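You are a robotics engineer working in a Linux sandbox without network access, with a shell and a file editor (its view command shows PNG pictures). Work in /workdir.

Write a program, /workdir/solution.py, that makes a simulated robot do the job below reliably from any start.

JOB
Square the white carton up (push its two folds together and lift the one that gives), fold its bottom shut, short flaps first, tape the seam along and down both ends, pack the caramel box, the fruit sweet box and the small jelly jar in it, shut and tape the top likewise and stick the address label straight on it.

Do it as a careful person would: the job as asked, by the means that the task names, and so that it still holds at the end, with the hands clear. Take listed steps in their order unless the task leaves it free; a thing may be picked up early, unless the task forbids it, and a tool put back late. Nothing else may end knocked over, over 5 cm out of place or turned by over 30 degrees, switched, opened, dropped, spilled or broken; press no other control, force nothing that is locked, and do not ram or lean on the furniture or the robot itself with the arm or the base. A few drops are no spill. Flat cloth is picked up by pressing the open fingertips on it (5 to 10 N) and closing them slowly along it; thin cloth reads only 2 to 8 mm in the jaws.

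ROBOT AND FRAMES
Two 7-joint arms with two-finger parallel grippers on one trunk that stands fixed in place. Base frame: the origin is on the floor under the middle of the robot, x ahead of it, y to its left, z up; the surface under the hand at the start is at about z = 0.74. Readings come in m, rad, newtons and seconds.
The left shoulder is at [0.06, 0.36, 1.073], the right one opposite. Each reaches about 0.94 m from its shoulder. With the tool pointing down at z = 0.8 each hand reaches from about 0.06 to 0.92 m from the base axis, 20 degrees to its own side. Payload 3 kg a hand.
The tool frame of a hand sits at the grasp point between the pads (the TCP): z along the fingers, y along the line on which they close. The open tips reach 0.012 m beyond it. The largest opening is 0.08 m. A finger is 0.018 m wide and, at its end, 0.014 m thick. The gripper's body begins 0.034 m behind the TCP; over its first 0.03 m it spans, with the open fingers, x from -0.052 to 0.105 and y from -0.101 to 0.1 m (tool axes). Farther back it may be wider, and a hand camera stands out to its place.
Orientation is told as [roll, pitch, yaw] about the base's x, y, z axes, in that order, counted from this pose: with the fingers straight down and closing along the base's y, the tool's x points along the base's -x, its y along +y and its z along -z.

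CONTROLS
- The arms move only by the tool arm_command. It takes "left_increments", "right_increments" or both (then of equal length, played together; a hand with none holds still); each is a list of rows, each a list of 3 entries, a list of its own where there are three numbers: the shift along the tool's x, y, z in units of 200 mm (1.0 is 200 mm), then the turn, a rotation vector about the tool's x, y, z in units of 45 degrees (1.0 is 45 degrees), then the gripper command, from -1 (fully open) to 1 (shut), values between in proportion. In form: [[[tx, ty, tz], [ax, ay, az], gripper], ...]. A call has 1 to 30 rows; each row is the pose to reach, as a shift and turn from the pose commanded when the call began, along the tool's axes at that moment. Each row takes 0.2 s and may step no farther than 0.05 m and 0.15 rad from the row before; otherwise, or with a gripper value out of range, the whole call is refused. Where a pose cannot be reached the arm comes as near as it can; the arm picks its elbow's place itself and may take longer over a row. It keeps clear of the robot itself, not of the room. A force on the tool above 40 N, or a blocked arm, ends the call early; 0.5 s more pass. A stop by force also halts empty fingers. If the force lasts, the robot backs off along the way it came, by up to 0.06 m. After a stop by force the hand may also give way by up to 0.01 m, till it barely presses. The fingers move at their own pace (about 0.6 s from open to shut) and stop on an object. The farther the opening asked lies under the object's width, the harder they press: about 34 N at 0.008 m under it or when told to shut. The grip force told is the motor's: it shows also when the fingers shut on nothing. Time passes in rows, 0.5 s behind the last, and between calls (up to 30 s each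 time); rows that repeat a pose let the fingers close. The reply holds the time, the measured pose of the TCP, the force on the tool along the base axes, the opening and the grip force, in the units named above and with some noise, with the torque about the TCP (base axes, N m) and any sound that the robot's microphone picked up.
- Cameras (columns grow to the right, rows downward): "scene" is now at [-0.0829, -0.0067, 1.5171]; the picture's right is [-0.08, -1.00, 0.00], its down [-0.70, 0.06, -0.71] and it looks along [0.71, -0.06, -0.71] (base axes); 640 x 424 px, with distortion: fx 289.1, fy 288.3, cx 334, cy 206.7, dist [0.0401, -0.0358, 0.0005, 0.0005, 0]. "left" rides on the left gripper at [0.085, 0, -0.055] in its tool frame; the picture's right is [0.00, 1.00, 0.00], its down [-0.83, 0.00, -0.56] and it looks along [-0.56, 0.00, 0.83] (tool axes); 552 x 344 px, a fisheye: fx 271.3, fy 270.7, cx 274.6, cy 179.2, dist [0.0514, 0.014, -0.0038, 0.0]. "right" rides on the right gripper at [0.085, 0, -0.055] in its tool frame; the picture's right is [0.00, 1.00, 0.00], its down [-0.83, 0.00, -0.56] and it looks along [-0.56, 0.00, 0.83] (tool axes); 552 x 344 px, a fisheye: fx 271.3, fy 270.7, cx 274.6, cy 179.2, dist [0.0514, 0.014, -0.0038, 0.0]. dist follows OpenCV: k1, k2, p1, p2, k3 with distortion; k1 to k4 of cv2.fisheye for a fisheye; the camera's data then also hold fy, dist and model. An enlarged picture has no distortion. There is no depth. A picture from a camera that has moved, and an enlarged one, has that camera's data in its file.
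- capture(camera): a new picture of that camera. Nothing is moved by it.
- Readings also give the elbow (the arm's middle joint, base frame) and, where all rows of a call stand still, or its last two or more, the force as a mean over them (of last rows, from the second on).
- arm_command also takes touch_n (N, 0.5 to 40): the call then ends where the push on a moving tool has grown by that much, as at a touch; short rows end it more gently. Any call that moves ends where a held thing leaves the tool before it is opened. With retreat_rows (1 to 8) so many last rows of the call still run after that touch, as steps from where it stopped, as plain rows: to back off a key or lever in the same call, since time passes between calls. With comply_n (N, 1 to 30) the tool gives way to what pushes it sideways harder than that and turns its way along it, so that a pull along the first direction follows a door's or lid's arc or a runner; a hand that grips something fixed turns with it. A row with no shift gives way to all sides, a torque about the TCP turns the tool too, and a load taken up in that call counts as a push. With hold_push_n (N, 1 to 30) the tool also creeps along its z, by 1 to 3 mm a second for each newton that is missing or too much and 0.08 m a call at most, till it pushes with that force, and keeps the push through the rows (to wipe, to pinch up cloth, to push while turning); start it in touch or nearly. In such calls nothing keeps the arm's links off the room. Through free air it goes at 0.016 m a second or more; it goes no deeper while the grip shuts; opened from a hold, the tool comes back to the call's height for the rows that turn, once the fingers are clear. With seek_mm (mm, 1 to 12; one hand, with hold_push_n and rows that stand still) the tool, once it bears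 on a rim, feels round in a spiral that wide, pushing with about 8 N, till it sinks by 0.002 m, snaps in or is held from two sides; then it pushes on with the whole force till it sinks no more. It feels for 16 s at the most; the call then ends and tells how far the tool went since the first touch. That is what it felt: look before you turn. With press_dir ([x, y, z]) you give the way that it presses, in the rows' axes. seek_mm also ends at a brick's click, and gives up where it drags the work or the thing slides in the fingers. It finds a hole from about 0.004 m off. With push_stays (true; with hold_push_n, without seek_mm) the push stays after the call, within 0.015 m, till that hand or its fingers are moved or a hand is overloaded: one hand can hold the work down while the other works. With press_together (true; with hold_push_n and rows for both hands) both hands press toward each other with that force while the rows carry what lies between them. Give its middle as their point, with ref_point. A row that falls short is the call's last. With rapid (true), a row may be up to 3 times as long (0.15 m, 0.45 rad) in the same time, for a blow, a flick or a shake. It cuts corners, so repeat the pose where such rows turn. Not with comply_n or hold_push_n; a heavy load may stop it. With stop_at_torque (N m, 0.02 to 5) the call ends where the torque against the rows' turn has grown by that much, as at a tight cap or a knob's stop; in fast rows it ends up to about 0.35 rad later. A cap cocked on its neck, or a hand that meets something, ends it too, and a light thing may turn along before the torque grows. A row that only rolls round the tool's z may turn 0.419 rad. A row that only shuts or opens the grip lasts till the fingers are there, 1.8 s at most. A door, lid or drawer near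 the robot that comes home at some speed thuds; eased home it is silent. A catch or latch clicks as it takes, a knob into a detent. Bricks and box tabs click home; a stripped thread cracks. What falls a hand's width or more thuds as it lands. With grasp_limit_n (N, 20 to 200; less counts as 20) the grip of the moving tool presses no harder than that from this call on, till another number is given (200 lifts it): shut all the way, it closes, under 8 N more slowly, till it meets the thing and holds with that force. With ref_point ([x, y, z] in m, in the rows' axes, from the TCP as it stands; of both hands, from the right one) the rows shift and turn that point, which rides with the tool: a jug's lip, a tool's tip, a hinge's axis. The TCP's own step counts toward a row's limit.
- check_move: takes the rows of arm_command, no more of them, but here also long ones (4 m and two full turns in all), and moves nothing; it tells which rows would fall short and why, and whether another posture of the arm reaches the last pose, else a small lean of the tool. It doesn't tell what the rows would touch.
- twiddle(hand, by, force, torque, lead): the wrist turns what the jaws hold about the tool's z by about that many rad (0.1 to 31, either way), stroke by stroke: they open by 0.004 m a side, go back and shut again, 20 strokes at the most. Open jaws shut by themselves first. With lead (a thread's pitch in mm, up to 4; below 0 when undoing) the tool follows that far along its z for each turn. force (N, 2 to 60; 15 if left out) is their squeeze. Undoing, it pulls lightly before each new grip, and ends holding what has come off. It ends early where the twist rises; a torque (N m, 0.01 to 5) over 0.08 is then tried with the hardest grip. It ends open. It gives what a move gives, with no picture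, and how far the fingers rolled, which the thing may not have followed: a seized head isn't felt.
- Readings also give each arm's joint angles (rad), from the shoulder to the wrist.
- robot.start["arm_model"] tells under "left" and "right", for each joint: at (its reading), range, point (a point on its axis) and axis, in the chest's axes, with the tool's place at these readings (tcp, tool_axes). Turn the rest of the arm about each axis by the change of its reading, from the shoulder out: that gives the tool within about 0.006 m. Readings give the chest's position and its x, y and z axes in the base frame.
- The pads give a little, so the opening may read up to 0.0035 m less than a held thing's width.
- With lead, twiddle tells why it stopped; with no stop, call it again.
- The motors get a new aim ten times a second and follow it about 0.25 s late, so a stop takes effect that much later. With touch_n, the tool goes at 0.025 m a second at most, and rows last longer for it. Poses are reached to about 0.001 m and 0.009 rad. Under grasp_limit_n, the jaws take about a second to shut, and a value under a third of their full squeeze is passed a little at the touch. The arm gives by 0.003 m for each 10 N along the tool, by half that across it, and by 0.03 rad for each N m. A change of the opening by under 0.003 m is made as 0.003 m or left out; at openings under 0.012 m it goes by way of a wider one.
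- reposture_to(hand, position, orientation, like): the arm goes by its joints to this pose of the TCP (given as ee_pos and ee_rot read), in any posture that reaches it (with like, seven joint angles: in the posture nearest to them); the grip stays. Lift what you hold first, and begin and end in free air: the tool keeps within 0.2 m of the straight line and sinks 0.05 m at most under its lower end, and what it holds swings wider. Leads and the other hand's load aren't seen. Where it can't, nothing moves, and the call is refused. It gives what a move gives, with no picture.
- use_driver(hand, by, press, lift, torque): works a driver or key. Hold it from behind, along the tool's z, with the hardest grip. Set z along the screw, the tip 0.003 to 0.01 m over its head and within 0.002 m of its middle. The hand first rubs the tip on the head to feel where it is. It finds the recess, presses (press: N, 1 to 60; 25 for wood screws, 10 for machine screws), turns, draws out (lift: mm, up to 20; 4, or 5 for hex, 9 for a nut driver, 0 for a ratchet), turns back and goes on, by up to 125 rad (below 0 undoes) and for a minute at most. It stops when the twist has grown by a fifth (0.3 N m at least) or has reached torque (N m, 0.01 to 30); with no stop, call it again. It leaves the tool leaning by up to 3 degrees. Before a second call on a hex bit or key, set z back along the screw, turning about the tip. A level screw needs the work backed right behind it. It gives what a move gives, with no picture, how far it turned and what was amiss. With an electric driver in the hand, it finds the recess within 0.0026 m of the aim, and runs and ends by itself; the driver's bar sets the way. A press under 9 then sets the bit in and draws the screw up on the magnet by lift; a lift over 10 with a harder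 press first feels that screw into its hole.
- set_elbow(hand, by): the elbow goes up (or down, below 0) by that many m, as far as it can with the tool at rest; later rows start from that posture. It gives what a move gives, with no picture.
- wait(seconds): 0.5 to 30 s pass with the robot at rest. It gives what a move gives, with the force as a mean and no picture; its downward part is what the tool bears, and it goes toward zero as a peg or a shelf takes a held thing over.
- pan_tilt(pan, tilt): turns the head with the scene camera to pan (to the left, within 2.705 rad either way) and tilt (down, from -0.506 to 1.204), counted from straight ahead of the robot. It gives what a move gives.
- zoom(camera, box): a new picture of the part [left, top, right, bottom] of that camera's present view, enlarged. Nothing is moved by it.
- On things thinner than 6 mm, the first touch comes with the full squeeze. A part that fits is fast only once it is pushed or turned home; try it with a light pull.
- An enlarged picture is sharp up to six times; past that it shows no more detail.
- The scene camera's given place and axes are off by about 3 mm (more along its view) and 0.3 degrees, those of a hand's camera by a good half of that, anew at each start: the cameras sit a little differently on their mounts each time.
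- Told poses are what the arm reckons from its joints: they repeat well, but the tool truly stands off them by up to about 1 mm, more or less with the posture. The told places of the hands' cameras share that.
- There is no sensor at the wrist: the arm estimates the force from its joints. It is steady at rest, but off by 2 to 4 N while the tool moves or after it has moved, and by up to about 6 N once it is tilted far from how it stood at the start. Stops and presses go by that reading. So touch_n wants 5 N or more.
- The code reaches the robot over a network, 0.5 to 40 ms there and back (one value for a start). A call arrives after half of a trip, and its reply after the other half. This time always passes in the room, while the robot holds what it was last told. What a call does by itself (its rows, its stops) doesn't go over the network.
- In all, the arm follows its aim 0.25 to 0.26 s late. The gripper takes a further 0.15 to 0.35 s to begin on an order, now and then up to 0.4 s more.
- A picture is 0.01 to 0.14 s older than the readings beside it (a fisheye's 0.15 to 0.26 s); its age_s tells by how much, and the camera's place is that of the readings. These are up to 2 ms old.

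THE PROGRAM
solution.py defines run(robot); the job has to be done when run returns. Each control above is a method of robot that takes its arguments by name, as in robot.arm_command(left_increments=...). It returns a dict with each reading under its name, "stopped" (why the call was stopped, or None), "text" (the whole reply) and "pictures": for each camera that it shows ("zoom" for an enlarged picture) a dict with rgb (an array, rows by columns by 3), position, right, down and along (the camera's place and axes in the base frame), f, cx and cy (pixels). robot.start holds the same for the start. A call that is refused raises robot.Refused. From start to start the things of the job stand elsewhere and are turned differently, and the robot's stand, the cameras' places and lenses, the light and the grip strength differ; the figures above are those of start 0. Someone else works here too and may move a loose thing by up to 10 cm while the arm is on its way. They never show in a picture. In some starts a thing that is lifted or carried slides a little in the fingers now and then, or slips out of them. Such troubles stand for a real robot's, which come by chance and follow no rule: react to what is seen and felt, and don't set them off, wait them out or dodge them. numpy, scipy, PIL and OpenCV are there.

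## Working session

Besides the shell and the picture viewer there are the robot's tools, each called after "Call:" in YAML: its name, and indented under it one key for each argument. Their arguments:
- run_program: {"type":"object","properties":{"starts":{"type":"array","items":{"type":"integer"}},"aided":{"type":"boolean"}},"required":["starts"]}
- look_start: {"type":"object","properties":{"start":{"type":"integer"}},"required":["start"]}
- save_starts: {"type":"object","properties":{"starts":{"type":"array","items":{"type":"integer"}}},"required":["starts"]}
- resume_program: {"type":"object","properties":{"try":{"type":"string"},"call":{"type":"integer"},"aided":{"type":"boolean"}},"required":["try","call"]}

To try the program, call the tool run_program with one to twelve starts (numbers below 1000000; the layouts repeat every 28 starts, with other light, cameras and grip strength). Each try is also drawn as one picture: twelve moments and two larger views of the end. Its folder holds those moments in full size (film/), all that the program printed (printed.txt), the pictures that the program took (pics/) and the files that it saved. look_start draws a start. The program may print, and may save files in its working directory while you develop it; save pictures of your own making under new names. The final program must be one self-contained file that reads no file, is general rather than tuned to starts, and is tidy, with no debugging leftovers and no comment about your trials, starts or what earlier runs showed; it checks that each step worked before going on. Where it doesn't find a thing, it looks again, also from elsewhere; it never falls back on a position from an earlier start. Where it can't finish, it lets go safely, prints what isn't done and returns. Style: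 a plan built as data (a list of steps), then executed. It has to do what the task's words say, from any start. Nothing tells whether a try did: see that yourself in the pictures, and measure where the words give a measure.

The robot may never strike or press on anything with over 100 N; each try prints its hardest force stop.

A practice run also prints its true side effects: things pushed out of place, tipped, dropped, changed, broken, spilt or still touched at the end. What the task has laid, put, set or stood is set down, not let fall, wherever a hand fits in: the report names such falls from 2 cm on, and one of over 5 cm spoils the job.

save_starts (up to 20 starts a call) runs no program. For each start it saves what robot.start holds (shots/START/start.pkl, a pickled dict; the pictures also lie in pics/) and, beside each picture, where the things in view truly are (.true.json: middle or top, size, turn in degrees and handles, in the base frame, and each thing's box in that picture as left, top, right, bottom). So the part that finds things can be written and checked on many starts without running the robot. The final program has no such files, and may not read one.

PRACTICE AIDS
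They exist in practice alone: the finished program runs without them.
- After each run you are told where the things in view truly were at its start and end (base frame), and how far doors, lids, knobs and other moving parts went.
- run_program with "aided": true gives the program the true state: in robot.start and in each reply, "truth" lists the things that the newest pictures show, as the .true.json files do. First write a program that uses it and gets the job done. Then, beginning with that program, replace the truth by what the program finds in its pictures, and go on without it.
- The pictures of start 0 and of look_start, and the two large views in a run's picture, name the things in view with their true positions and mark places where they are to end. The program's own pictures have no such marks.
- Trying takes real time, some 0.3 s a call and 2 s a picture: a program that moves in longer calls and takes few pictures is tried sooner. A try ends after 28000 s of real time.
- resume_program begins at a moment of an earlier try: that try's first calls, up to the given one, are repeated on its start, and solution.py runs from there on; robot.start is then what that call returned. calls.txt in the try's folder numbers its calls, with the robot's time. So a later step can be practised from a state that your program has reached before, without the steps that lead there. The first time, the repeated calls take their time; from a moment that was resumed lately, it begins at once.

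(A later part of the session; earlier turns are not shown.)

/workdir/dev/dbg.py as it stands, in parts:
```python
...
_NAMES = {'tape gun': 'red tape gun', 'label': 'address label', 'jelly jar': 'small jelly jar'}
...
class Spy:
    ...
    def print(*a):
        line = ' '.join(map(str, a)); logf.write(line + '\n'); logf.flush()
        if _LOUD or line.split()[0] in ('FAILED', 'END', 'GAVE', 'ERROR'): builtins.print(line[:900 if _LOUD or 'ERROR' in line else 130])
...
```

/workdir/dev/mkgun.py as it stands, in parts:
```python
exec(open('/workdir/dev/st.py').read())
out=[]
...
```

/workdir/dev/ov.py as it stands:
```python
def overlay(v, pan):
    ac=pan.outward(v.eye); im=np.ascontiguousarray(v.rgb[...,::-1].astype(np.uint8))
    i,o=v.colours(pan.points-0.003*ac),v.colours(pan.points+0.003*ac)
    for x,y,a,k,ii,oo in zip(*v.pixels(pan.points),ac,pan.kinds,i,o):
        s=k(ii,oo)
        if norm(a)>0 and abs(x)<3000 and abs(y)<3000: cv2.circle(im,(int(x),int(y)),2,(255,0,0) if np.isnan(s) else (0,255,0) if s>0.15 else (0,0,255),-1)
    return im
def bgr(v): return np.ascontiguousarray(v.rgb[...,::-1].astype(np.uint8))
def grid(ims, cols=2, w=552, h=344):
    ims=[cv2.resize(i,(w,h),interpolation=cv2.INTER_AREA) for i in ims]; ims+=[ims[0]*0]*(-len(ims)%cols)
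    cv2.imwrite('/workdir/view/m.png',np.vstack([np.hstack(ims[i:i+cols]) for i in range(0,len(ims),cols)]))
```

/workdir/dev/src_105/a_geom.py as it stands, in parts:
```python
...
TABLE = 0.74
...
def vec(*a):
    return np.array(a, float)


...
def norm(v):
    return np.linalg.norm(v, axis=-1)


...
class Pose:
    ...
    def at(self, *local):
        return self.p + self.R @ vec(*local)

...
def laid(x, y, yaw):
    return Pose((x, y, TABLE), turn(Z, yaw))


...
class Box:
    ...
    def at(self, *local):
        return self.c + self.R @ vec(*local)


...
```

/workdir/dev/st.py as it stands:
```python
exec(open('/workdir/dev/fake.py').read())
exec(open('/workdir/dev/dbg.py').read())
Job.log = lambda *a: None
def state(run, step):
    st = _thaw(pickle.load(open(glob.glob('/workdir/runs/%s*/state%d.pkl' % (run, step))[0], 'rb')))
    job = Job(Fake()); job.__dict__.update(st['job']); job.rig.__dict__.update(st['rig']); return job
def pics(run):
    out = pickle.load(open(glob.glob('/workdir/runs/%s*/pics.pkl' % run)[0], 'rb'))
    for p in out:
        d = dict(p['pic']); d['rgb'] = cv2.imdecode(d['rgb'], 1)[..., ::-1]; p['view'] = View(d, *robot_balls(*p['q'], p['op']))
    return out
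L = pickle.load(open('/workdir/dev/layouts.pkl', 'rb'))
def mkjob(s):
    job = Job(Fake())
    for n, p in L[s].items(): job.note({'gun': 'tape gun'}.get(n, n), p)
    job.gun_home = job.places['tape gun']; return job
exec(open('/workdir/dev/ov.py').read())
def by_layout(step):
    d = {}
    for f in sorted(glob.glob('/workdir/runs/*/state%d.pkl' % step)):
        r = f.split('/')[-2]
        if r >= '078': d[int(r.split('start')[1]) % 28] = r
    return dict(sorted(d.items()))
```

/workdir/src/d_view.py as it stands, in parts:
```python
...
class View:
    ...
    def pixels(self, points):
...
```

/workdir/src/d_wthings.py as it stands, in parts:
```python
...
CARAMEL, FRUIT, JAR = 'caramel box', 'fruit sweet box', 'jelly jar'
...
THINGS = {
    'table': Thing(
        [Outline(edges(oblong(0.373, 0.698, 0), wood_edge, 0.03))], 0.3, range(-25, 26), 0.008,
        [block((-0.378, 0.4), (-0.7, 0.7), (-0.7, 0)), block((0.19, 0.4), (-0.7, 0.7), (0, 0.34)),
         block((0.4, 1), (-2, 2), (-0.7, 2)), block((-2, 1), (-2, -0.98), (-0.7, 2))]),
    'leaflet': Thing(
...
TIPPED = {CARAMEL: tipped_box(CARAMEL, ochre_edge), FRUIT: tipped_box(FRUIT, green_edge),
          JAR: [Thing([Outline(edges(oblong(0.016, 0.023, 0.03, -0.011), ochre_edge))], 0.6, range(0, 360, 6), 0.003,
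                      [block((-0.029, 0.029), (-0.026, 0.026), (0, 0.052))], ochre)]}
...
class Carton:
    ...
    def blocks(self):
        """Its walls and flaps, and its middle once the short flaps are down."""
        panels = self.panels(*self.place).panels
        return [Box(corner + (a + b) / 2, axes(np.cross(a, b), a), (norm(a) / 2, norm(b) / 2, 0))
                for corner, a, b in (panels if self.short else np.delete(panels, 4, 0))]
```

Call:
run_program:
  starts: [52,55,56,136,137,138,139,140]
  aided: true

```text
start 52: the program ran to its end; ended at 627 s after 380 calls; force stops 1, the hardest at 40 N; side effects: none; picture: runs/106_start52/film.png
truly, at the start (base frame, m): white carton middle [0.676, -0.129, 0.742], turned -102.0 degrees; caramel box middle [0.65, 0.202, 0.757], turned 103.0 degrees; white carton inside top [0.63, -0.119, 0.828], turned -102.0 degrees; fruit sweet box middle [0.656, 0.066, 0.755], turned -148.0 degrees; small jelly jar middle [0.912, 0.112, 0.769], turned 172.0 degrees; address label middle [0.489, -0.605, 0.815], turned -102.0 degrees; white carton back wall middle [0.64, -0.295, 0.752], turned to 178.0 degrees (shut 90.0, open 0.0); white carton right bottom flap middle [0.542, -0.31, 0.745], turned to -0.0 degrees (shut 90.0, open 0.0); white carton back bottom flap middle [0.545, -0.274, 0.752], turned to 0.0 degrees (shut 90.0, open 0.0); red tape gun middle [0.628, -0.502, 0.769], turned -12.0 degrees; white carton back top flap middle [0.734, -0.316, 0.752], turned to 0.0 degrees (shut 90.0, open 0.0); label feeder middle [0.515, -0.611, 0.777], turned -102.0 degrees; white carton front bottom flap middle [0.582, -0.109, 0.742], turned to 0.0 degrees (shut 90.0, open 0.0); white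 carton left bottom flap middle [0.593, -0.075, 0.749], turned to 0.0 degrees (shut 90.0, open 0.0); white carton left wall middle [0.684, -0.095, 0.749], turned to 2.0 degrees (shut 90.0, open 0.0); white carton front top flap middle [0.77, -0.15, 0.742], turned to 0.0 degrees (shut 90.0, open 0.0)
truly, at the end (base frame, m): white carton middle [0.676, -0.129, 0.742], turned -102.0 degrees; caramel box middle [0.694, 0.359, 0.757], turned -90.0 degrees; white carton inside top [0.63, -0.119, 0.828], turned -102.0 degrees; fruit sweet box middle [0.644, 0.12, 0.764], turned 144.0 degrees; small jelly jar middle [0.912, 0.112, 0.769], turned 172.0 degrees; address label middle [0.489, -0.605, 0.815], turned -102.0 degrees; label feeder middle [0.515, -0.611, 0.777], turned -102.0 degrees
truly, parts that move: white carton back wall turns from 90 (shut) to 0 (open) degrees: 178 at the start, 178 to 178 on the way, 178 at the end; white carton right bottom flap turns from 90 (shut) to 0 (open) degrees: -0 at the start, -0 to -0 on the way, -0 at the end; white carton back bottom flap turns from 90 (shut) to 0 (open) degrees: 0 at the start, 0 to 0 on the way, 0 at the end; white carton back top flap turns from 90 (shut) to 0 (open) degrees: 0 at the start, 0 to 0 on the way, 0 at the end; white carton front bottom flap turns from 90 (shut) to 0 (open) degrees: 0 at the start, 0 to 0 on the way, 0 at the end; white carton left bottom flap turns from 90 (shut) to 0 (open) degrees: 0 at the start, 0 to 0 on the way, 0 at the end; white carton left wall turns from 90 (shut) to 0 (open) degrees: 2 at the start, 2 to 2 on the way, 2 at the end; white carton front top flap turns from 90 (shut) to 0 (open) degrees: 0 at the start, 0 to 0 on the way, 0 at the end
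FAILED jelly jar Unreachable('the left arm finds no way there') ['tip', 'take', 'reach_for', 'approach']
END #380 real 697

start 55: the program ran to its end; ended at 517 s after 306 calls; force stops 0; side effects: none; picture: runs/106_start55/film.png
truly, at the start (base frame, m): white carton middle [0.688, 0.115, 0.742], turned -84.0 degrees; caramel box middle [0.682, 0.344, 0.757], turned 35.0 degrees; white carton inside top [0.641, 0.11, 0.828], turned -84.0 degrees; fruit sweet box middle [0.816, 0.421, 0.755], turned -140.0 degrees; small jelly jar middle [0.811, 0.294, 0.769], turned 107.0 degrees; address label middle [0.633, -0.445, 0.815], turned -75.0 degrees; white carton back bottom flap middle [0.611, -0.064, 0.752], turned to 0.0 degrees (shut 90.0, open 0.0); white carton back wall middle [0.706, -0.053, 0.752], turned to 178.0 degrees (shut 90.0, open 0.0); red tape gun middle [0.749, -0.25, 0.769], turned -11.0 degrees; white carton back top flap middle [0.802, -0.043, 0.752], turned to 0.0 degrees (shut 90.0, open 0.0); white carton front bottom flap middle [0.592, 0.105, 0.742], turned to 0.0 degrees (shut 90.0, open 0.0); white carton left bottom flap middle [0.592, 0.14, 0.749], turned to 0.0 degrees (shut 90.0, open 0.0); label feeder middle [0.658, -0.438, 0.777], turned -75.0 degrees; white carton left wall middle [0.684, 0.15, 0.749], turned to 2.0 degrees (shut 90.0, open 0.0); white carton front top flap middle [0.783, 0.126, 0.742], turned to 0.0 degrees (shut 90.0, open 0.0); white carton left top flap middle [0.776, 0.161, 0.749], turned to 0.0 degrees (shut 90.0, open 0.0)
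truly, at the end (base frame, m): white carton middle [0.688, 0.115, 0.742], turned -84.0 degrees; caramel box middle [0.749, 0.366, 0.787], turned -173.0 degrees; white carton inside top [0.641, 0.11, 0.828], turned -84.0 degrees; fruit sweet box middle [0.673, 0.531, 0.755], turned 45.0 degrees; small jelly jar middle [0.873, 0.484, 0.769], turned 105.0 degrees; address label middle [0.633, -0.445, 0.815], turned -75.0 degrees
truly, parts that move: white carton back bottom flap turns from 90 (shut) to 0 (open) degrees: 0 at the start, 0 to 0 on the way, 0 at the end; white carton back wall turns from 90 (shut) to 0 (open) degrees: 178 at the start, 178 to 178 on the way, 178 at the end; white carton back top flap turns from 90 (shut) to 0 (open) degrees: 0 at the start, 0 to 0 on the way, 0 at the end; white carton front bottom flap turns from 90 (shut) to 0 (open) degrees: 0 at the start, 0 to 0 on the way, 0 at the end; white carton left bottom flap turns from 90 (shut) to 0 (open) degrees: 0 at the start, 0 to 0 on the way, 0 at the end; white carton left wall turns from 90 (shut) to 0 (open) degrees: 2 at the start, 2 to 2 on the way, 2 at the end; white carton front top flap turns from 90 (shut) to 0 (open) degrees: 0 at the start, 0 to 0 on the way, 0 at the end; white carton left top flap turns from 90 (shut) to 0 (open) degrees: 0 at the start, 0 to 0 on the way, 0 at the end
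FAILED right caramel box Failed('the left arm was stopped on its way') ['right_goods', 'put', 'approach', 'travel']
END #306 real 588

start 56: the program ran to its end; ended at 630 s after 366 calls; force stops 0; side effects: none; picture: runs/106_start56/film.png
truly, at the start (base frame, m): white carton middle [0.647, 0.029, 0.742], turned -77.0 degrees; caramel box middle [0.575, 0.294, 0.757], turned -132.0 degrees; white carton inside top [0.601, 0.019, 0.828], turned -77.0 degrees; fruit sweet box middle [0.681, 0.315, 0.755], turned -108.0 degrees; small jelly jar middle [0.833, 0.338, 0.769], turned -159.0 degrees; address label middle [0.706, -0.486, 0.815], turned -97.0 degrees; white carton back wall middle [0.684, -0.136, 0.752], turned to 178.0 degrees (shut 90.0, open 0.0); white carton back bottom flap middle [0.59, -0.157, 0.752], turned to 0.0 degrees (shut 90.0, open 0.0); white carton back top flap middle [0.778, -0.115, 0.752], turned to 0.0 degrees (shut 90.0, open 0.0); red tape gun middle [0.697, -0.328, 0.769], turned 4.0 degrees; white carton front bottom flap middle [0.553, 0.008, 0.742], turned to 0.0 degrees (shut 90.0, open 0.0); white carton left wall middle [0.639, 0.064, 0.749], turned to 2.0 degrees (shut 90.0, open 0.0); white carton left bottom flap middle [0.549, 0.043, 0.749], turned to 0.0 degrees (shut 90.0, open 0.0); white carton front top flap middle [0.741, 0.051, 0.742], turned to 0.0 degrees (shut 90.0, open 0.0); white carton left top flap middle [0.729, 0.084, 0.749], turned to 0.0 degrees (shut 90.0, open 0.0)
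truly, at the end (base frame, m): white carton middle [0.647, 0.029, 0.742], turned -77.0 degrees; caramel box middle [0.73, 0.445, 0.757], turned 90.0 degrees; white carton inside top [0.601, 0.019, 0.828], turned -77.0 degrees; fruit sweet box middle [0.57, 0.364, 0.755], turned -90.0 degrees; small jelly jar middle [0.569, 0.565, 0.769], turned -10.0 degrees; address label middle [0.706, -0.486, 0.815], turned -97.0 degrees
truly, parts that move: white carton back wall turns from 90 (shut) to 0 (open) degrees: 178 at the start, 178 to 178 on the way, 178 at the end; white carton back bottom flap turns from 90 (shut) to 0 (open) degrees: 0 at the start, 0 to 0 on the way, 0 at the end; white carton back top flap turns from 90 (shut) to 0 (open) degrees: 0 at the start, 0 to 0 on the way, 0 at the end; white carton front bottom flap turns from 90 (shut) to 0 (open) degrees: 0 at the start, 0 to 0 on the way, 0 at the end; white carton left wall turns from 90 (shut) to 0 (open) degrees: 2 at the start, 2 to 2 on the way, 2 at the end; white carton left bottom flap turns from 90 (shut) to 0 (open) degrees: 0 at the start, 0 to 0 on the way, 0 at the end; white carton front top flap turns from 90 (shut) to 0 (open) degrees: 0 at the start, 0 to 0 on the way, 0 at the end; white carton left top flap turns from 90 (shut) to 0 (open) degrees: 0 at the start, 0 to 0 on the way, 0 at the end
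END #366 real 746

start 136: the program ran to its end; ended at 574 s after 337 calls; force stops 0; side effects: none; picture: runs/106_start136/film.png
truly, at the start (base frame, m): white carton middle [0.676, -0.129, 0.742], turned -102.0 degrees; caramel box middle [0.65, 0.202, 0.757], turned 103.0 degrees; white carton inside top [0.63, -0.119, 0.828], turned -102.0 degrees; fruit sweet box middle [0.656, 0.066, 0.755], turned -148.0 degrees; small jelly jar middle [0.912, 0.112, 0.769], turned 172.0 degrees; address label middle [0.489, -0.605, 0.815], turned -102.0 degrees; white carton back bottom flap middle [0.545, -0.274, 0.752], turned to 0.0 degrees (shut 90.0, open 0.0); white carton back wall middle [0.64, -0.295, 0.752], turned to 178.0 degrees (shut 90.0, open 0.0); red tape gun middle [0.628, -0.502, 0.769], turned -12.0 degrees; white carton back top flap middle [0.734, -0.316, 0.752], turned to 0.0 degrees (shut 90.0, open 0.0); white carton front bottom flap middle [0.582, -0.109, 0.742], turned to 0.0 degrees (shut 90.0, open 0.0); white carton left bottom flap middle [0.593, -0.075, 0.749], turned to 0.0 degrees (shut 90.0, open 0.0); label feeder middle [0.515, -0.611, 0.777], turned -102.0 degrees; white carton left wall middle [0.684, -0.095, 0.749], turned to 2.0 degrees (shut 90.0, open 0.0); white carton front top flap middle [0.77, -0.15, 0.742], turned to 0.0 degrees (shut 90.0, open 0.0)
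truly, at the end (base frame, m): white carton middle [0.676, -0.129, 0.742], turned -102.0 degrees; caramel box middle [0.706, 0.411, 0.757], turned -135.0 degrees; white carton inside top [0.63, -0.119, 0.828], turned -102.0 degrees; fruit sweet box middle [0.653, 0.206, 0.755], turned -135.0 degrees; small jelly jar middle [0.836, 0.289, 0.769], turned -168.0 degrees; address label middle [0.489, -0.605, 0.815], turned -102.0 degrees; label feeder middle [0.515, -0.611, 0.777], turned -102.0 degrees
truly, parts that move: white carton back bottom flap turns from 90 (shut) to 0 (open) degrees: 0 at the start, 0 to 0 on the way, 0 at the end; white carton back wall turns from 90 (shut) to 0 (open) degrees: 178 at the start, 178 to 178 on the way, 178 at the end; white carton back top flap turns from 90 (shut) to 0 (open) degrees: 0 at the start, 0 to 0 on the way, 0 at the end; white carton front bottom flap turns from 90 (shut) to 0 (open) degrees: 0 at the start, 0 to 0 on the way, 0 at the end; white carton left bottom flap turns from 90 (shut) to 0 (open) degrees: 0 at the start, 0 to 0 on the way, 0 at the end; white carton left wall turns from 90 (shut) to 0 (open) degrees: 2 at the start, 2 to 2 on the way, 2 at the end; white carton front top flap turns from 90 (shut) to 0 (open) degrees: 0 at the start, 0 to 0 on the way, 0 at the end; white carton left top flap turns from 90 (shut) to 0 (open) degrees: 0 at the start, 0 to 0 on the way, 0 at the end
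END #336 real 670

start 137: the program ran to its end; ended at 643 s after 387 calls; force stops 0; side effects: small jelly jar was let fall 2 cm into its place; picture: runs/106_start137/film.png
truly, at the start (base frame, m): white carton middle [0.641, 0.153, 0.742], turned -83.0 degrees; caramel box middle [0.528, 0.506, 0.757], turned -60.0 degrees; white carton inside top [0.595, 0.147, 0.828], turned -83.0 degrees; fruit sweet box middle [0.626, 0.457, 0.755], turned 102.0 degrees; small jelly jar middle [0.58, 0.313, 0.769], turned -85.0 degrees; address label middle [0.675, -0.4, 0.815], turned -71.0 degrees; red tape gun middle [0.746, -0.197, 0.769], turned -2.0 degrees; white carton back wall middle [0.661, -0.016, 0.752], turned to 178.0 degrees (shut 90.0, open 0.0); white carton right bottom flap middle [0.574, -0.062, 0.745], turned to -0.0 degrees (shut 90.0, open 0.0); white carton back bottom flap middle [0.566, -0.027, 0.752], turned to 0.0 degrees (shut 90.0, open 0.0); white carton back top flap middle [0.757, -0.005, 0.752], turned to 0.0 degrees (shut 90.0, open 0.0); label feeder middle [0.7, -0.391, 0.777], turned -71.0 degrees; white carton front bottom flap middle [0.546, 0.142, 0.742], turned to 0.0 degrees (shut 90.0, open 0.0); white carton front top flap middle [0.737, 0.164, 0.742], turned to 0.0 degrees (shut 90.0, open 0.0); white carton left wall middle [0.637, 0.188, 0.749], turned to 2.0 degrees (shut 90.0, open 0.0); white carton left bottom flap middle [0.546, 0.177, 0.749], turned to 0.0 degrees (shut 90.0, open 0.0)
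truly, at the end (base frame, m): white carton middle [0.641, 0.153, 0.742], turned -83.0 degrees; caramel box middle [0.628, 0.588, 0.757], turned 90.0 degrees; white carton inside top [0.595, 0.147, 0.828], turned -83.0 degrees; fruit sweet box middle [0.557, 0.424, 0.755], turned -46.0 degrees; small jelly jar middle [0.771, 0.48, 0.766], turned -92.0 degrees; address label middle [0.675, -0.4, 0.815], turned -71.0 degrees
truly, parts that move: white carton back wall turns from 90 (shut) to 0 (open) degrees: 178 at the start, 178 to 178 on the way, 178 at the end; white carton right bottom flap turns from 90 (shut) to 0 (open) degrees: -0 at the start, -0 to -0 on the way, -0 at the end; white carton back bottom flap turns from 90 (shut) to 0 (open) degrees: 0 at the start, 0 to 0 on the way, 0 at the end; white carton back top flap turns from 90 (shut) to 0 (open) degrees: 0 at the start, 0 to 0 on the way, 0 at the end; white carton front bottom flap turns from 90 (shut) to 0 (open) degrees: 0 at the start, 0 to 0 on the way, 0 at the end; white carton front top flap turns from 90 (shut) to 0 (open) degrees: 0 at the start, 0 to 0 on the way, 0 at the end; white carton left wall turns from 90 (shut) to 0 (open) degrees: 2 at the start, 2 to 2 on the way, 2 at the end; white carton left bottom flap turns from 90 (shut) to 0 (open) degrees: 0 at the start, 0 to 0 on the way, 0 at the end
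FAILED right jelly jar Failed('the jelly jar is not to be seen') ['right_goods', 'find_fallen']
END #387 real 738

start 138: the program ran to its end; ended at 766 s after 434 calls; force stops 0; side effects: none; picture: runs/106_start138/film.png
truly, at the start (base frame, m): caramel box middle [0.519, 0.415, 0.757], turned -163.0 degrees; white carton inside top [0.646, 0.171, 0.828], turned -78.0 degrees; fruit sweet box middle [0.821, 0.492, 0.755], turned 20.0 degrees; small jelly jar middle [0.844, 0.395, 0.769], turned -72.0 degrees; address label middle [0.722, -0.329, 0.815], turned -78.0 degrees; white carton back bottom flap middle [0.634, -0.006, 0.752], turned to 0.0 degrees (shut 90.0, open 0.0); white carton left bottom flap middle [0.594, 0.195, 0.749], turned to 0.0 degrees (shut 90.0, open 0.0); white carton front bottom flap middle [0.598, 0.16, 0.742], turned to 0.0 degrees (shut 90.0, open 0.0); white carton back wall middle [0.728, 0.015, 0.752], turned to 178.0 degrees (shut 90.0, open 0.0); white carton left wall middle [0.684, 0.215, 0.749], turned to 2.0 degrees (shut 90.0, open 0.0); red tape gun middle [0.805, -0.178, 0.769], turned 12.0 degrees; white carton back top flap middle [0.822, 0.036, 0.752], turned to 0.0 degrees (shut 90.0, open 0.0)
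truly, at the end (base frame, m): white carton middle [0.692, 0.181, 0.742], turned -78.0 degrees; caramel box middle [0.53, 0.424, 0.757], turned 135.0 degrees; white carton inside top [0.646, 0.171, 0.828], turned -78.0 degrees; fruit sweet box middle [0.728, 0.636, 0.755], turned -90.0 degrees; small jelly jar middle [0.485, 0.62, 0.769], turned 15.0 degrees; address label middle [0.722, -0.329, 0.815], turned -78.0 degrees
truly, parts that move: white carton back bottom flap turns from 90 (shut) to 0 (open) degrees: 0 at the start, 0 to 0 on the way, 0 at the end; white carton left bottom flap turns from 90 (shut) to 0 (open) degrees: 0 at the start, 0 to 0 on the way, 0 at the end; white carton front bottom flap turns from 90 (shut) to 0 (open) degrees: 0 at the start, 0 to 0 on the way, 0 at the end; white carton back wall turns from 90 (shut) to 0 (open) degrees: 178 at the start, 178 to 178 on the way, 178 at the end; white carton left wall turns from 90 (shut) to 0 (open) degrees: 2 at the start, 2 to 2 on the way, 2 at the end; white carton back top flap turns from 90 (shut) to 0 (open) degrees: 0 at the start, 0 to 0 on the way, 0 at the end; white carton left top flap turns from 90 (shut) to 0 (open) degrees: 0 at the start, 0 to 0 on the way, 0 at the end; white carton front top flap turns from 90 (shut) to 0 (open) degrees: 0 at the start, 0 to 0 on the way, 0 at the end
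END #433 real 882

start 139: the program ran to its end; ended at 765 s after 419 calls; force stops 0; side effects: none; picture: runs/106_start139/film.png
truly, at the start (base frame, m): white carton middle [0.688, 0.115, 0.742], turned -84.0 degrees; caramel box middle [0.682, 0.344, 0.757], turned 35.0 degrees; white carton inside top [0.641, 0.11, 0.828], turned -84.0 degrees; fruit sweet box middle [0.816, 0.421, 0.755], turned -140.0 degrees; small jelly jar middle [0.811, 0.294, 0.769], turned 107.0 degrees; address label middle [0.633, -0.445, 0.815], turned -75.0 degrees; white carton back bottom flap middle [0.611, -0.064, 0.752], turned to 0.0 degrees (shut 90.0, open 0.0); white carton back wall middle [0.706, -0.053, 0.752], turned to 178.0 degrees (shut 90.0, open 0.0); red tape gun middle [0.749, -0.25, 0.769], turned -11.0 degrees; white carton back top flap middle [0.802, -0.043, 0.752], turned to 0.0 degrees (shut 90.0, open 0.0); white carton front bottom flap middle [0.592, 0.105, 0.742], turned to 0.0 degrees (shut 90.0, open 0.0); white carton left bottom flap middle [0.592, 0.14, 0.749], turned to 0.0 degrees (shut 90.0, open 0.0); label feeder middle [0.658, -0.438, 0.777], turned -75.0 degrees; white carton left wall middle [0.684, 0.15, 0.749], turned to 2.0 degrees (shut 90.0, open 0.0); white carton front top flap middle [0.783, 0.126, 0.742], turned to 0.0 degrees (shut 90.0, open 0.0); white carton left top flap middle [0.776, 0.161, 0.749], turned to 0.0 degrees (shut 90.0, open 0.0)
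truly, at the end (base frame, m): white carton middle [0.688, 0.115, 0.742], turned -84.0 degrees; caramel box middle [0.667, 0.385, 0.757], turned 90.0 degrees; white carton inside top [0.641, 0.11, 0.828], turned -84.0 degrees; fruit sweet box middle [0.834, 0.453, 0.755], turned -45.0 degrees; small jelly jar middle [0.675, 0.585, 0.769], turned 149.0 degrees; address label middle [0.633, -0.445, 0.815], turned -75.0 degrees
truly, parts that move: white carton back bottom flap turns from 90 (shut) to 0 (open) degrees: 0 at the start, 0 to 0 on the way, 0 at the end; white carton back wall turns from 90 (shut) to 0 (open) degrees: 178 at the start, 178 to 178 on the way, 178 at the end; white carton back top flap turns from 90 (shut) to 0 (open) degrees: 0 at the start, 0 to 0 on the way, 0 at the end; white carton front bottom flap turns from 90 (shut) to 0 (open) degrees: 0 at the start, 0 to 0 on the way, 0 at the end; white carton left bottom flap turns from 90 (shut) to 0 (open) degrees: 0 at the start, 0 to 0 on the way, 0 at the end; white carton left wall turns from 90 (shut) to 0 (open) degrees: 2 at the start, 2 to 2 on the way, 2 at the end; white carton front top flap turns from 90 (shut) to 0 (open) degrees: 0 at the start, 0 to 0 on the way, 0 at the end; white carton left top flap turns from 90 (shut) to 0 (open) degrees: 0 at the start, 0 to 0 on the way, 0 at the end
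FAILED right fruit sweet box Failed('the fruit sweet box cannot be stood upright again') ['right_goods']
END #419 real 870

start 140: the program ran to its end; ended at 581 s after 350 calls; force stops 0; side effects: none; picture: runs/106_start140/film.png
truly, at the start (base frame, m): white carton middle [0.647, 0.03, 0.742], turned -77.0 degrees; caramel box middle [0.574, 0.294, 0.757], turned -132.0 degrees; white carton inside top [0.601, 0.019, 0.828], turned -77.0 degrees; fruit sweet box middle [0.681, 0.316, 0.755], turned -108.0 degrees; small jelly jar middle [0.833, 0.338, 0.769], turned -159.0 degrees; address label middle [0.706, -0.485, 0.815], turned -97.0 degrees; white carton back bottom flap middle [0.59, -0.157, 0.752], turned to 0.0 degrees (shut 90.0, open 0.0); white carton back wall middle [0.684, -0.136, 0.752], turned to 178.0 degrees (shut 90.0, open 0.0); red tape gun middle [0.697, -0.328, 0.769], turned 4.0 degrees; white carton back top flap middle [0.778, -0.115, 0.752], turned to 0.0 degrees (shut 90.0, open 0.0); white carton front bottom flap middle [0.553, 0.009, 0.742], turned to 0.0 degrees (shut 90.0, open 0.0); white carton left bottom flap middle [0.549, 0.044, 0.749], turned to 0.0 degrees (shut 90.0, open 0.0); white carton left wall middle [0.639, 0.064, 0.749], turned to 2.0 degrees (shut 90.0, open 0.0); white carton front top flap middle [0.741, 0.051, 0.742], turned to 0.0 degrees (shut 90.0, open 0.0)
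truly, at the end (base frame, m): white carton middle [0.647, 0.03, 0.742], turned -77.0 degrees; caramel box middle [0.727, 0.4, 0.757], turned 90.0 degrees; white carton inside top [0.601, 0.019, 0.828], turned -77.0 degrees; fruit sweet box middle [0.566, 0.358, 0.755], turned -90.0 degrees; small jelly jar middle [0.565, 0.558, 0.769], turned -10.0 degrees; address label middle [0.706, -0.485, 0.815], turned -97.0 degrees
truly, parts that move: white carton back bottom flap turns from 90 (shut) to 0 (open) degrees: 0 at the start, 0 to 0 on the way, 0 at the end; white carton back wall turns from 90 (shut) to 0 (open) degrees: 178 at the start, 178 to 178 on the way, 178 at the end; white carton back top flap turns from 90 (shut) to 0 (open) degrees: 0 at the start, 0 to 0 on the way, 0 at the end; white carton front bottom flap turns from 90 (shut) to 0 (open) degrees: 0 at the start, 0 to 0 on the way, 0 at the end; white carton left bottom flap turns from 90 (shut) to 0 (open) degrees: 0 at the start, 0 to 0 on the way, 0 at the end; white carton left wall turns from 90 (shut) to 0 (open) degrees: 2 at the start, 2 to 2 on the way, 2 at the end; white carton front top flap turns from 90 (shut) to 0 (open) degrees: 0 at the start, 0 to 0 on the way, 0 at the end; white carton left top flap turns from 90 (shut) to 0 (open) degrees: 0 at the start, 0 to 0 on the way, 0 at the end
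END #350 real 671
```

```bash
cd /workdir; for s in 52 137 139; do echo "--- $s"; grep -v "SOUND\|^==" runs/106_start$s/log.txt | tail -n +9 | sed "s/F \[.*//; s/{'centre'://; s/'yaw'://; s/ sweet box//; s/small jelly //; s/  */ /g" | grep -v "!SLIP\|!MOVED" | awk '/find/{ if ($(NF-3)+0<0.5) next } {print}' | cut -c1-110; done
```

```text
--- 52
 find caramel box [ 0.651 0.202 102.788] 0.99 1.00 ERR 1,0/-0.2
#46 grasp 0.0514 
#54 tipped caramel box 0 [ 0.716 0.2728 193.5241] [0.715, 0.274, 0.787], 120.0, 'tilt': 90} 
#64 grasp 0.0336 
#71 tipped caramel box 1 [ 0.7637 0.3032 133.9338] [0.763, 0.303, 0.766], 134.0, 'tilt': 90} 
 find fruit [ 0.657 0.065 31.98 ] 0.98 1.00 ERR 1,-1/-0.0
#106 grasp 0.0473 
 find fruit [ 0.652 0.166 -0.365] 1.00 1.00 ERR 1,2/-0.4
#123 grasp 0.0475 
#132 tipped fruit 0 [ 0.7291 0.147 137.9071] [0.729, 0.148, 0.795], 17.0, 'tilt': 90} 
#142 grasp 0.0295 
#151 tipped fruit 1 [ 0.7291 0.147 141.2234] [0.728, 0.149, 0.764], 141.0, 'tilt': 90} 
 STOP #174 stopped in row 1 (left hand): the force on the tool passed its limit at 40 N (the readings are from
#174 grasp 0.0466 
 find fruit [ 0.675 0.128 141.229] 0.53 0.57 ERR 34,11/0.2
 find fruit [ 0.648 0.1 141.212] 0.54 0.47 ERR 7,-17/0.2
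 find fruit [ 0.635 0.098 141.015] 0.57 0.47 ERR -6,-19/0.0
 find fruit [ 0.652 0.121 141.277] 0.53 0.47 ERR 11,4/0.3
 find fruit [ 0.651 0.118 141.262] 0.54 0.67 ERR 10,1/0.3
 find fruit [ 0.656 0.136 142.672] 0.83 0.67 ERR 15,19/1.7
 find fruit [ 0.64 0.118 141.364] 0.88 0.94 ERR -1,1/0.4
 find fruit [ 0.648 0.113 142.742] 0.81 0.78 ERR 7,-4/1.7
#237 grasp 0.0295 
 find fruit [ 0.676 0.13 142.843] 0.53 0.55 ERR 34,11/-0.2
 find fruit [ 0.65 0.102 142.964] 0.55 0.47 ERR 8,-17/-0.0
 find fruit [ 0.642 0.096 142.072] 0.57 0.47 ERR 0,-23/-0.9
 find fruit [ 0.653 0.123 143.097] 0.51 0.47 ERR 11,4/0.1
 find fruit [ 0.653 0.119 142.942] 0.51 0.64 ERR 11,0/-0.1
 find fruit [ 0.65 0.145 143.996] 0.84 0.78 ERR 8,26/1.0
 find fruit [ 0.642 0.119 142.474] 0.86 0.86 ERR 0,-0/-0.5
 find fruit [ 0.649 0.115 143.879] 0.79 0.78 ERR 7,-4/0.9
#299 grasp 0.0295 
 find fruit [ 0.678 0.131 143.843] 0.53 0.57 ERR 34,11/-0.2
 find fruit [ 0.65 0.103 143.671] 0.55 0.47 ERR 6,-17/-0.3
 find fruit [ 0.637 0.096 143.752] 0.54 0.53 ERR -7,-24/-0.2
 find fruit [ 0.655 0.116 144.995] 0.52 0.50 ERR 11,-4/1.0
 find fruit [ 0.647 0.103 144.329] 0.50 0.53 ERR 3,-17/0.3
#343 grasp 0.0336 
#350 turned [ 0.6942 0.3595 180. ] [0.695, 0.361, 0.787], -12.0, 'tilt': 90} 
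#359 grasp 0.0514 
#368 turned [ 0.6942 0.3595 90. ] [0.694, 0.359, 0.757], -90.0, 'tilt': 0} 
 find caramel box [ 0.706 0.359 89.756] 0.92 1.00 ERR 12,-0/-0.2
 find caramel box [ 0.694 0.358 89.374] 0.99 1.00 ERR -0,-1/-0.6
 find caramel box [ 0.694 0.358 89.514] 0.87 1.00 ERR 0,-1/-0.5
END #380 real 697
--- 137
 find jelly jar [ 0.582 0.314 -0. ] 0.94 1.00 ERR 2,1/0.0
#31 grasp 0.0514 
#41 tipped jelly jar 0 [ 0.7946 0.478 179.6845] [0.793, 0.472, 0.766], -91.0, 'tilt': 90} 
 find caramel box [ 0.529 0.505 119.76 ] 1.00 1.00 ERR 1,-1/-0.2
#77 grasp 0.0514 
#87 tipped caramel box 0 [ 0.7047 0.6327 213.0713] [0.704, 0.633, 0.787], 147.0, 'tilt': 90} 
 find fruit [ 0.627 0.459 101.465] 0.95 1.00 ERR 1,2/-0.5
#122 grasp 0.0474 
 STOP #123 stopped in row 8 (left hand): the held thing left the tool; the commanded pose is now the measured 
 find fruit [ 0.631 0.441 100.626] 0.98 1.00 ERR 0,1/-0.4
#132 grasp 0.0474 
#142 tipped fruit 0 [ 0.5975 0.4255 161.1378] [0.617, 0.419, 0.795], -19.0, 'tilt': 90} 
#148 grasp 0.047 
#156 tipped fruit 1 [ 0.5601 0.3831 16.1887] [0.564, 0.385, 0.755], -163.0, 'tilt': 0} 
#179 grasp 0.0474 
#185 turned [ 0.5576 0.423 225. ] [0.557, 0.423, 0.795], 140.0, 'tilt': 90} 
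#195 grasp 0.0474 
#203 turned [ 0.5576 0.423 90. ] [0.557, 0.424, 0.755], 90.0, 'tilt': 180} 
 find fruit [ 0.555 0.42 90.731] 0.87 0.93 ERR -2,-4/0.7
 find fruit [ 0.555 0.42 89.468] 0.99 1.00 ERR -2,-4/-0.5
 find fruit [ 0.556 0.421 89.824] 0.96 0.97 ERR -1,-3/-0.2
#263 grasp 0.0474 
#269 turned [ 0.5576 0.423 270. ] [0.556, 0.424, 0.795], -173.0, 'tilt': 90} 
#278 grasp 0.0474 
#285 turned [ 0.5576 0.423 135. ] [0.557, 0.424, 0.755], -46.0, 'tilt': 0} 
 find fruit [ 0.554 0.419 134.63 ] 0.83 0.94 ERR -3,-5/0.6
 find fruit [ 0.557 0.424 134.127] 0.98 1.00 ERR -0,-0/0.1
 find fruit [ 0.557 0.424 133.859] 0.99 1.00 ERR 0,0/-0.1
#311 grasp 0.0514 
#318 turned [ 0.6274 0.5877 90. ] [0.628, 0.588, 0.757], 90.0, 'tilt': 0} 
 find caramel box [ 0.625 0.584 90.083] 0.85 0.94 ERR -3,-4/0.1
 find caramel box [ 0.627 0.589 89.873] 1.00 1.00 ERR -1,1/-0.1
 find caramel box [ 0.629 0.589 89.726] 1.00 1.00 ERR 1,1/-0.3
#340 grasp 0.0514 
 STOP #341 stopped in row 8 (left hand): the held thing left the tool; the commanded pose is now the measured 
 find jelly jar [0.755 0.458 0. ] 0.78 0.79 ERR -16,-22/0.0
 find jelly jar [0.767 0.484 0. ] 0.53 0.50 ERR -4,4/0.0
 find jelly jar [ 0.753 0.506 -0. ] 0.61 0.50 ERR -18,26/0.0
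 find jelly jar [0.762 0.469 0. ] 0.58 0.62 ERR -9,-11/0.0
 find jelly jar [ 0.737 0.461 247.176] 0.88 0.60 ERR -34,-19/0.0
 find jelly jar [ 0.741 0.481 178.761] 0.91 0.45 ERR -30,1/0.0
 find jelly jar [ 0.737 0.474 210.695] 0.96 0.80 ERR -34,-6/0.0
 find jelly jar [ 0.764 0.478 -19.33 ] 0.94 0.55 ERR -7,-2/0.0
END #387 real 738
--- 139
 find jelly jar [0.806 0.295 0.009] 1.00 1.00 ERR -5,1/0.0
#31 grasp 0.0512 
#38 tipped jelly jar 0 [ 0.7562 0.6211 153.3557] [0.753, 0.615, 0.766], -116.0, 'tilt': 90} 
 find caramel box [ 0.686 0.343 35.302] 1.00 1.00 ERR 4,-1/0.3
#72 grasp 0.0512 
#82 tipped caramel box 0 [ 0.7046 0.343 224.408 ] [0.707, 0.342, 0.787], 83.0, 'tilt': 90} 
#95 grasp 0.0334 
#104 tipped caramel box 1 [ 0.6663 0.3846 130.0078] [0.665, 0.386, 0.766], -51.0, 'tilt': 90} 
 find fruit [ 0.813 0.42 39.44 ] 0.94 1.00 ERR -3,-1/-0.6
#139 grasp 0.047 
 find fruit [ 0.835 0.46 44.892] 1.00 1.00 ERR 4,0/-0.1
#155 grasp 0.0475 
#164 tipped fruit 0 [ 0.7112 0.5028 305.1414] [0.714, 0.504, 0.795], 43.0, 'tilt': 90} 
#170 grasp 0.0475 
#178 tipped fruit 1 [ 0.8711 0.4962 199.0432] [0.871, 0.497, 0.755], -160.0, 'tilt': 0} 
#201 grasp 0.0473 
#209 turned [ 0.7895 0.4596 90. ] [0.791, 0.46, 0.795], -5.0, 'tilt': 90} 
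#217 grasp 0.0473 
#225 turned [ 0.8295 0.4579 90. ] [0.83, 0.458, 0.755], -90.0, 'tilt': 180} 
 find fruit [ 0.825 0.457 89.316] 0.50 0.50 ERR -5,-1/-0.7
 find fruit [ 0.768 0.436 88.09 ] 0.90 0.83 ERR -62,-22/-1.9
 find fruit [ 0.83 0.46 89.53] 0.99 1.00 ERR 0,2/-0.5
 find fruit [ 0.828 0.462 89.697] 1.00 1.00 ERR -2,4/-0.3
#276 grasp 0.0473 
#282 turned [ 0.8295 0.4579 135. ] [0.833, 0.455, 0.755], -45.0, 'tilt': 180} 
#288 grasp 0.0473 
#294 turned [ 0.8295 0.4579 135. ] [0.833, 0.455, 0.755], -45.0, 'tilt': 180} 
#300 grasp 0.0473 
#306 turned [ 0.8295 0.4579 135. ] [0.833, 0.455, 0.755], -45.0, 'tilt': 180} 
#312 grasp 0.0473 
#318 turned [ 0.8295 0.4579 135. ] [0.834, 0.454, 0.755], -45.0, 'tilt': 180} 
#324 grasp 0.0473 
#330 turned [ 0.8295 0.4579 135. ] [0.834, 0.454, 0.755], -45.0, 'tilt': 180} 
#336 grasp 0.0473 
#342 turned [ 0.8295 0.4579 135. ] [0.834, 0.453, 0.755], -45.0, 'tilt': 180} 
FAILED right fruit Failed('the fruit sweet box cannot be stood upright again') ['right_goods']
#354 grasp 0.0334 
#362 turned [0.6663 0.3846 0. ] [0.666, 0.385, 0.787], -1.0, 'tilt': 90} 
#371 grasp 0.051 
#378 turned [ 0.6663 0.3846 90. ] [0.667, 0.385, 0.757], 90.0, 'tilt': 0} 
 find caramel box [ 0.667 0.389 88.625] 0.92 0.97 ERR -0,4/-1.4
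 find caramel box [ 0.665 0.388 89.374] 1.00 1.00 ERR -2,3/-0.6
 find caramel box [ 0.665 0.388 89.616] 1.00 1.00 ERR -2,3/-0.4
#399 grasp 0.0512 
#407 turned [ 0.6746 0.5844 45. ] [0.675, 0.585, 0.769], 149.0, 'tilt': 0} 
 find jelly jar [ 0.675 0.589 -0. ] 1.00 1.00 ERR 0,4/0.0
 find jelly jar [ 0.673 0.589 -0. ] 1.00 1.00 ERR -2,4/0.0
 find jelly jar [0.673 0.589 0. ] 1.00 1.00 ERR -2,4/0.0
END #419 real 870
```

```bash
cd /workdir && export OMP_NUM_THREADS=1 && cat > dev/tipset.py <<'E'
exec(open('/workdir/dev/st.py').read())
def tipset():
    out=[]
    for run in sorted(glob.glob('/workdir/runs/106_*')):
        for p in pics(run.split('/')[-1]):
            if isinstance(p['tag'],tuple):
                _,k,name,look,place=p['tag']; t=p['T'][_NAMES.get(name,name)]
                h=(THINGS[name] if look<0 else TIPPED[name][look]).blocks[0].half[2]
                if abs(t['centre'][2]-TABLE-h)>0.002: continue
                place=vec(*t['centre'][:2],t['yaw'] if look<0 else place[2])
                out.append(dict(p,run=run.split('start')[1],k=k,name=name,look=look,place=place))
    return out
def crop(p,r=0.075,n=130):
    v=p['view']; at=laid(*p['place']).at(0,0,0.035); x,y=v.pixels(at); r=r/norm(v.eye-at)*v.data['f']
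    im=cv2.warpAffine(v.rgb[...,::-1].astype(np.uint8),np.float32([[n/2/r,0,n/2-x*n/2/r],[0,n/2/r,n/2-y*n/2/r]]),(n,n),flags=cv2.INTER_CUBIC)
    cv2.putText(im,'%s %d'%(p['run'],p['look']),(2,12),0,0.4,(255,0,0)); return im
E
python3 - <<'E'
exec(open('/workdir/dev/tipset.py').read())
S=tipset(); print(len(S))
ims=[crop(p,0.05) for p in S if p['name']==JAR and p['look']==0 and p['k']=='plumb'][::2]+[crop(p,0.05) for p in S if p['name']==JAR and p['look']<0 and p['k']=='plumb'][::4]
ims=ims[:10]+[ims[0]*0]*(10-len(ims))
ims+=[crop(p,0.05) for p in S if p['name']==JAR and p['look']==0 and p['k']=='slant']+[crop(p,0.05) for p in S if p['name']==JAR and p['look']==0 and p['k']=='scene'][1::2]
ims+=[crop(p) for p in S if p['name']!=JAR and p['look']>=0 and p['k']=='plumb'][::2]
ims+=[crop(p) for p in S if p['name']!=JAR and p['look']>=0 and p['k']=='scene'][1::2]
grid(ims,10,130,130)
E
```

```text
230
```

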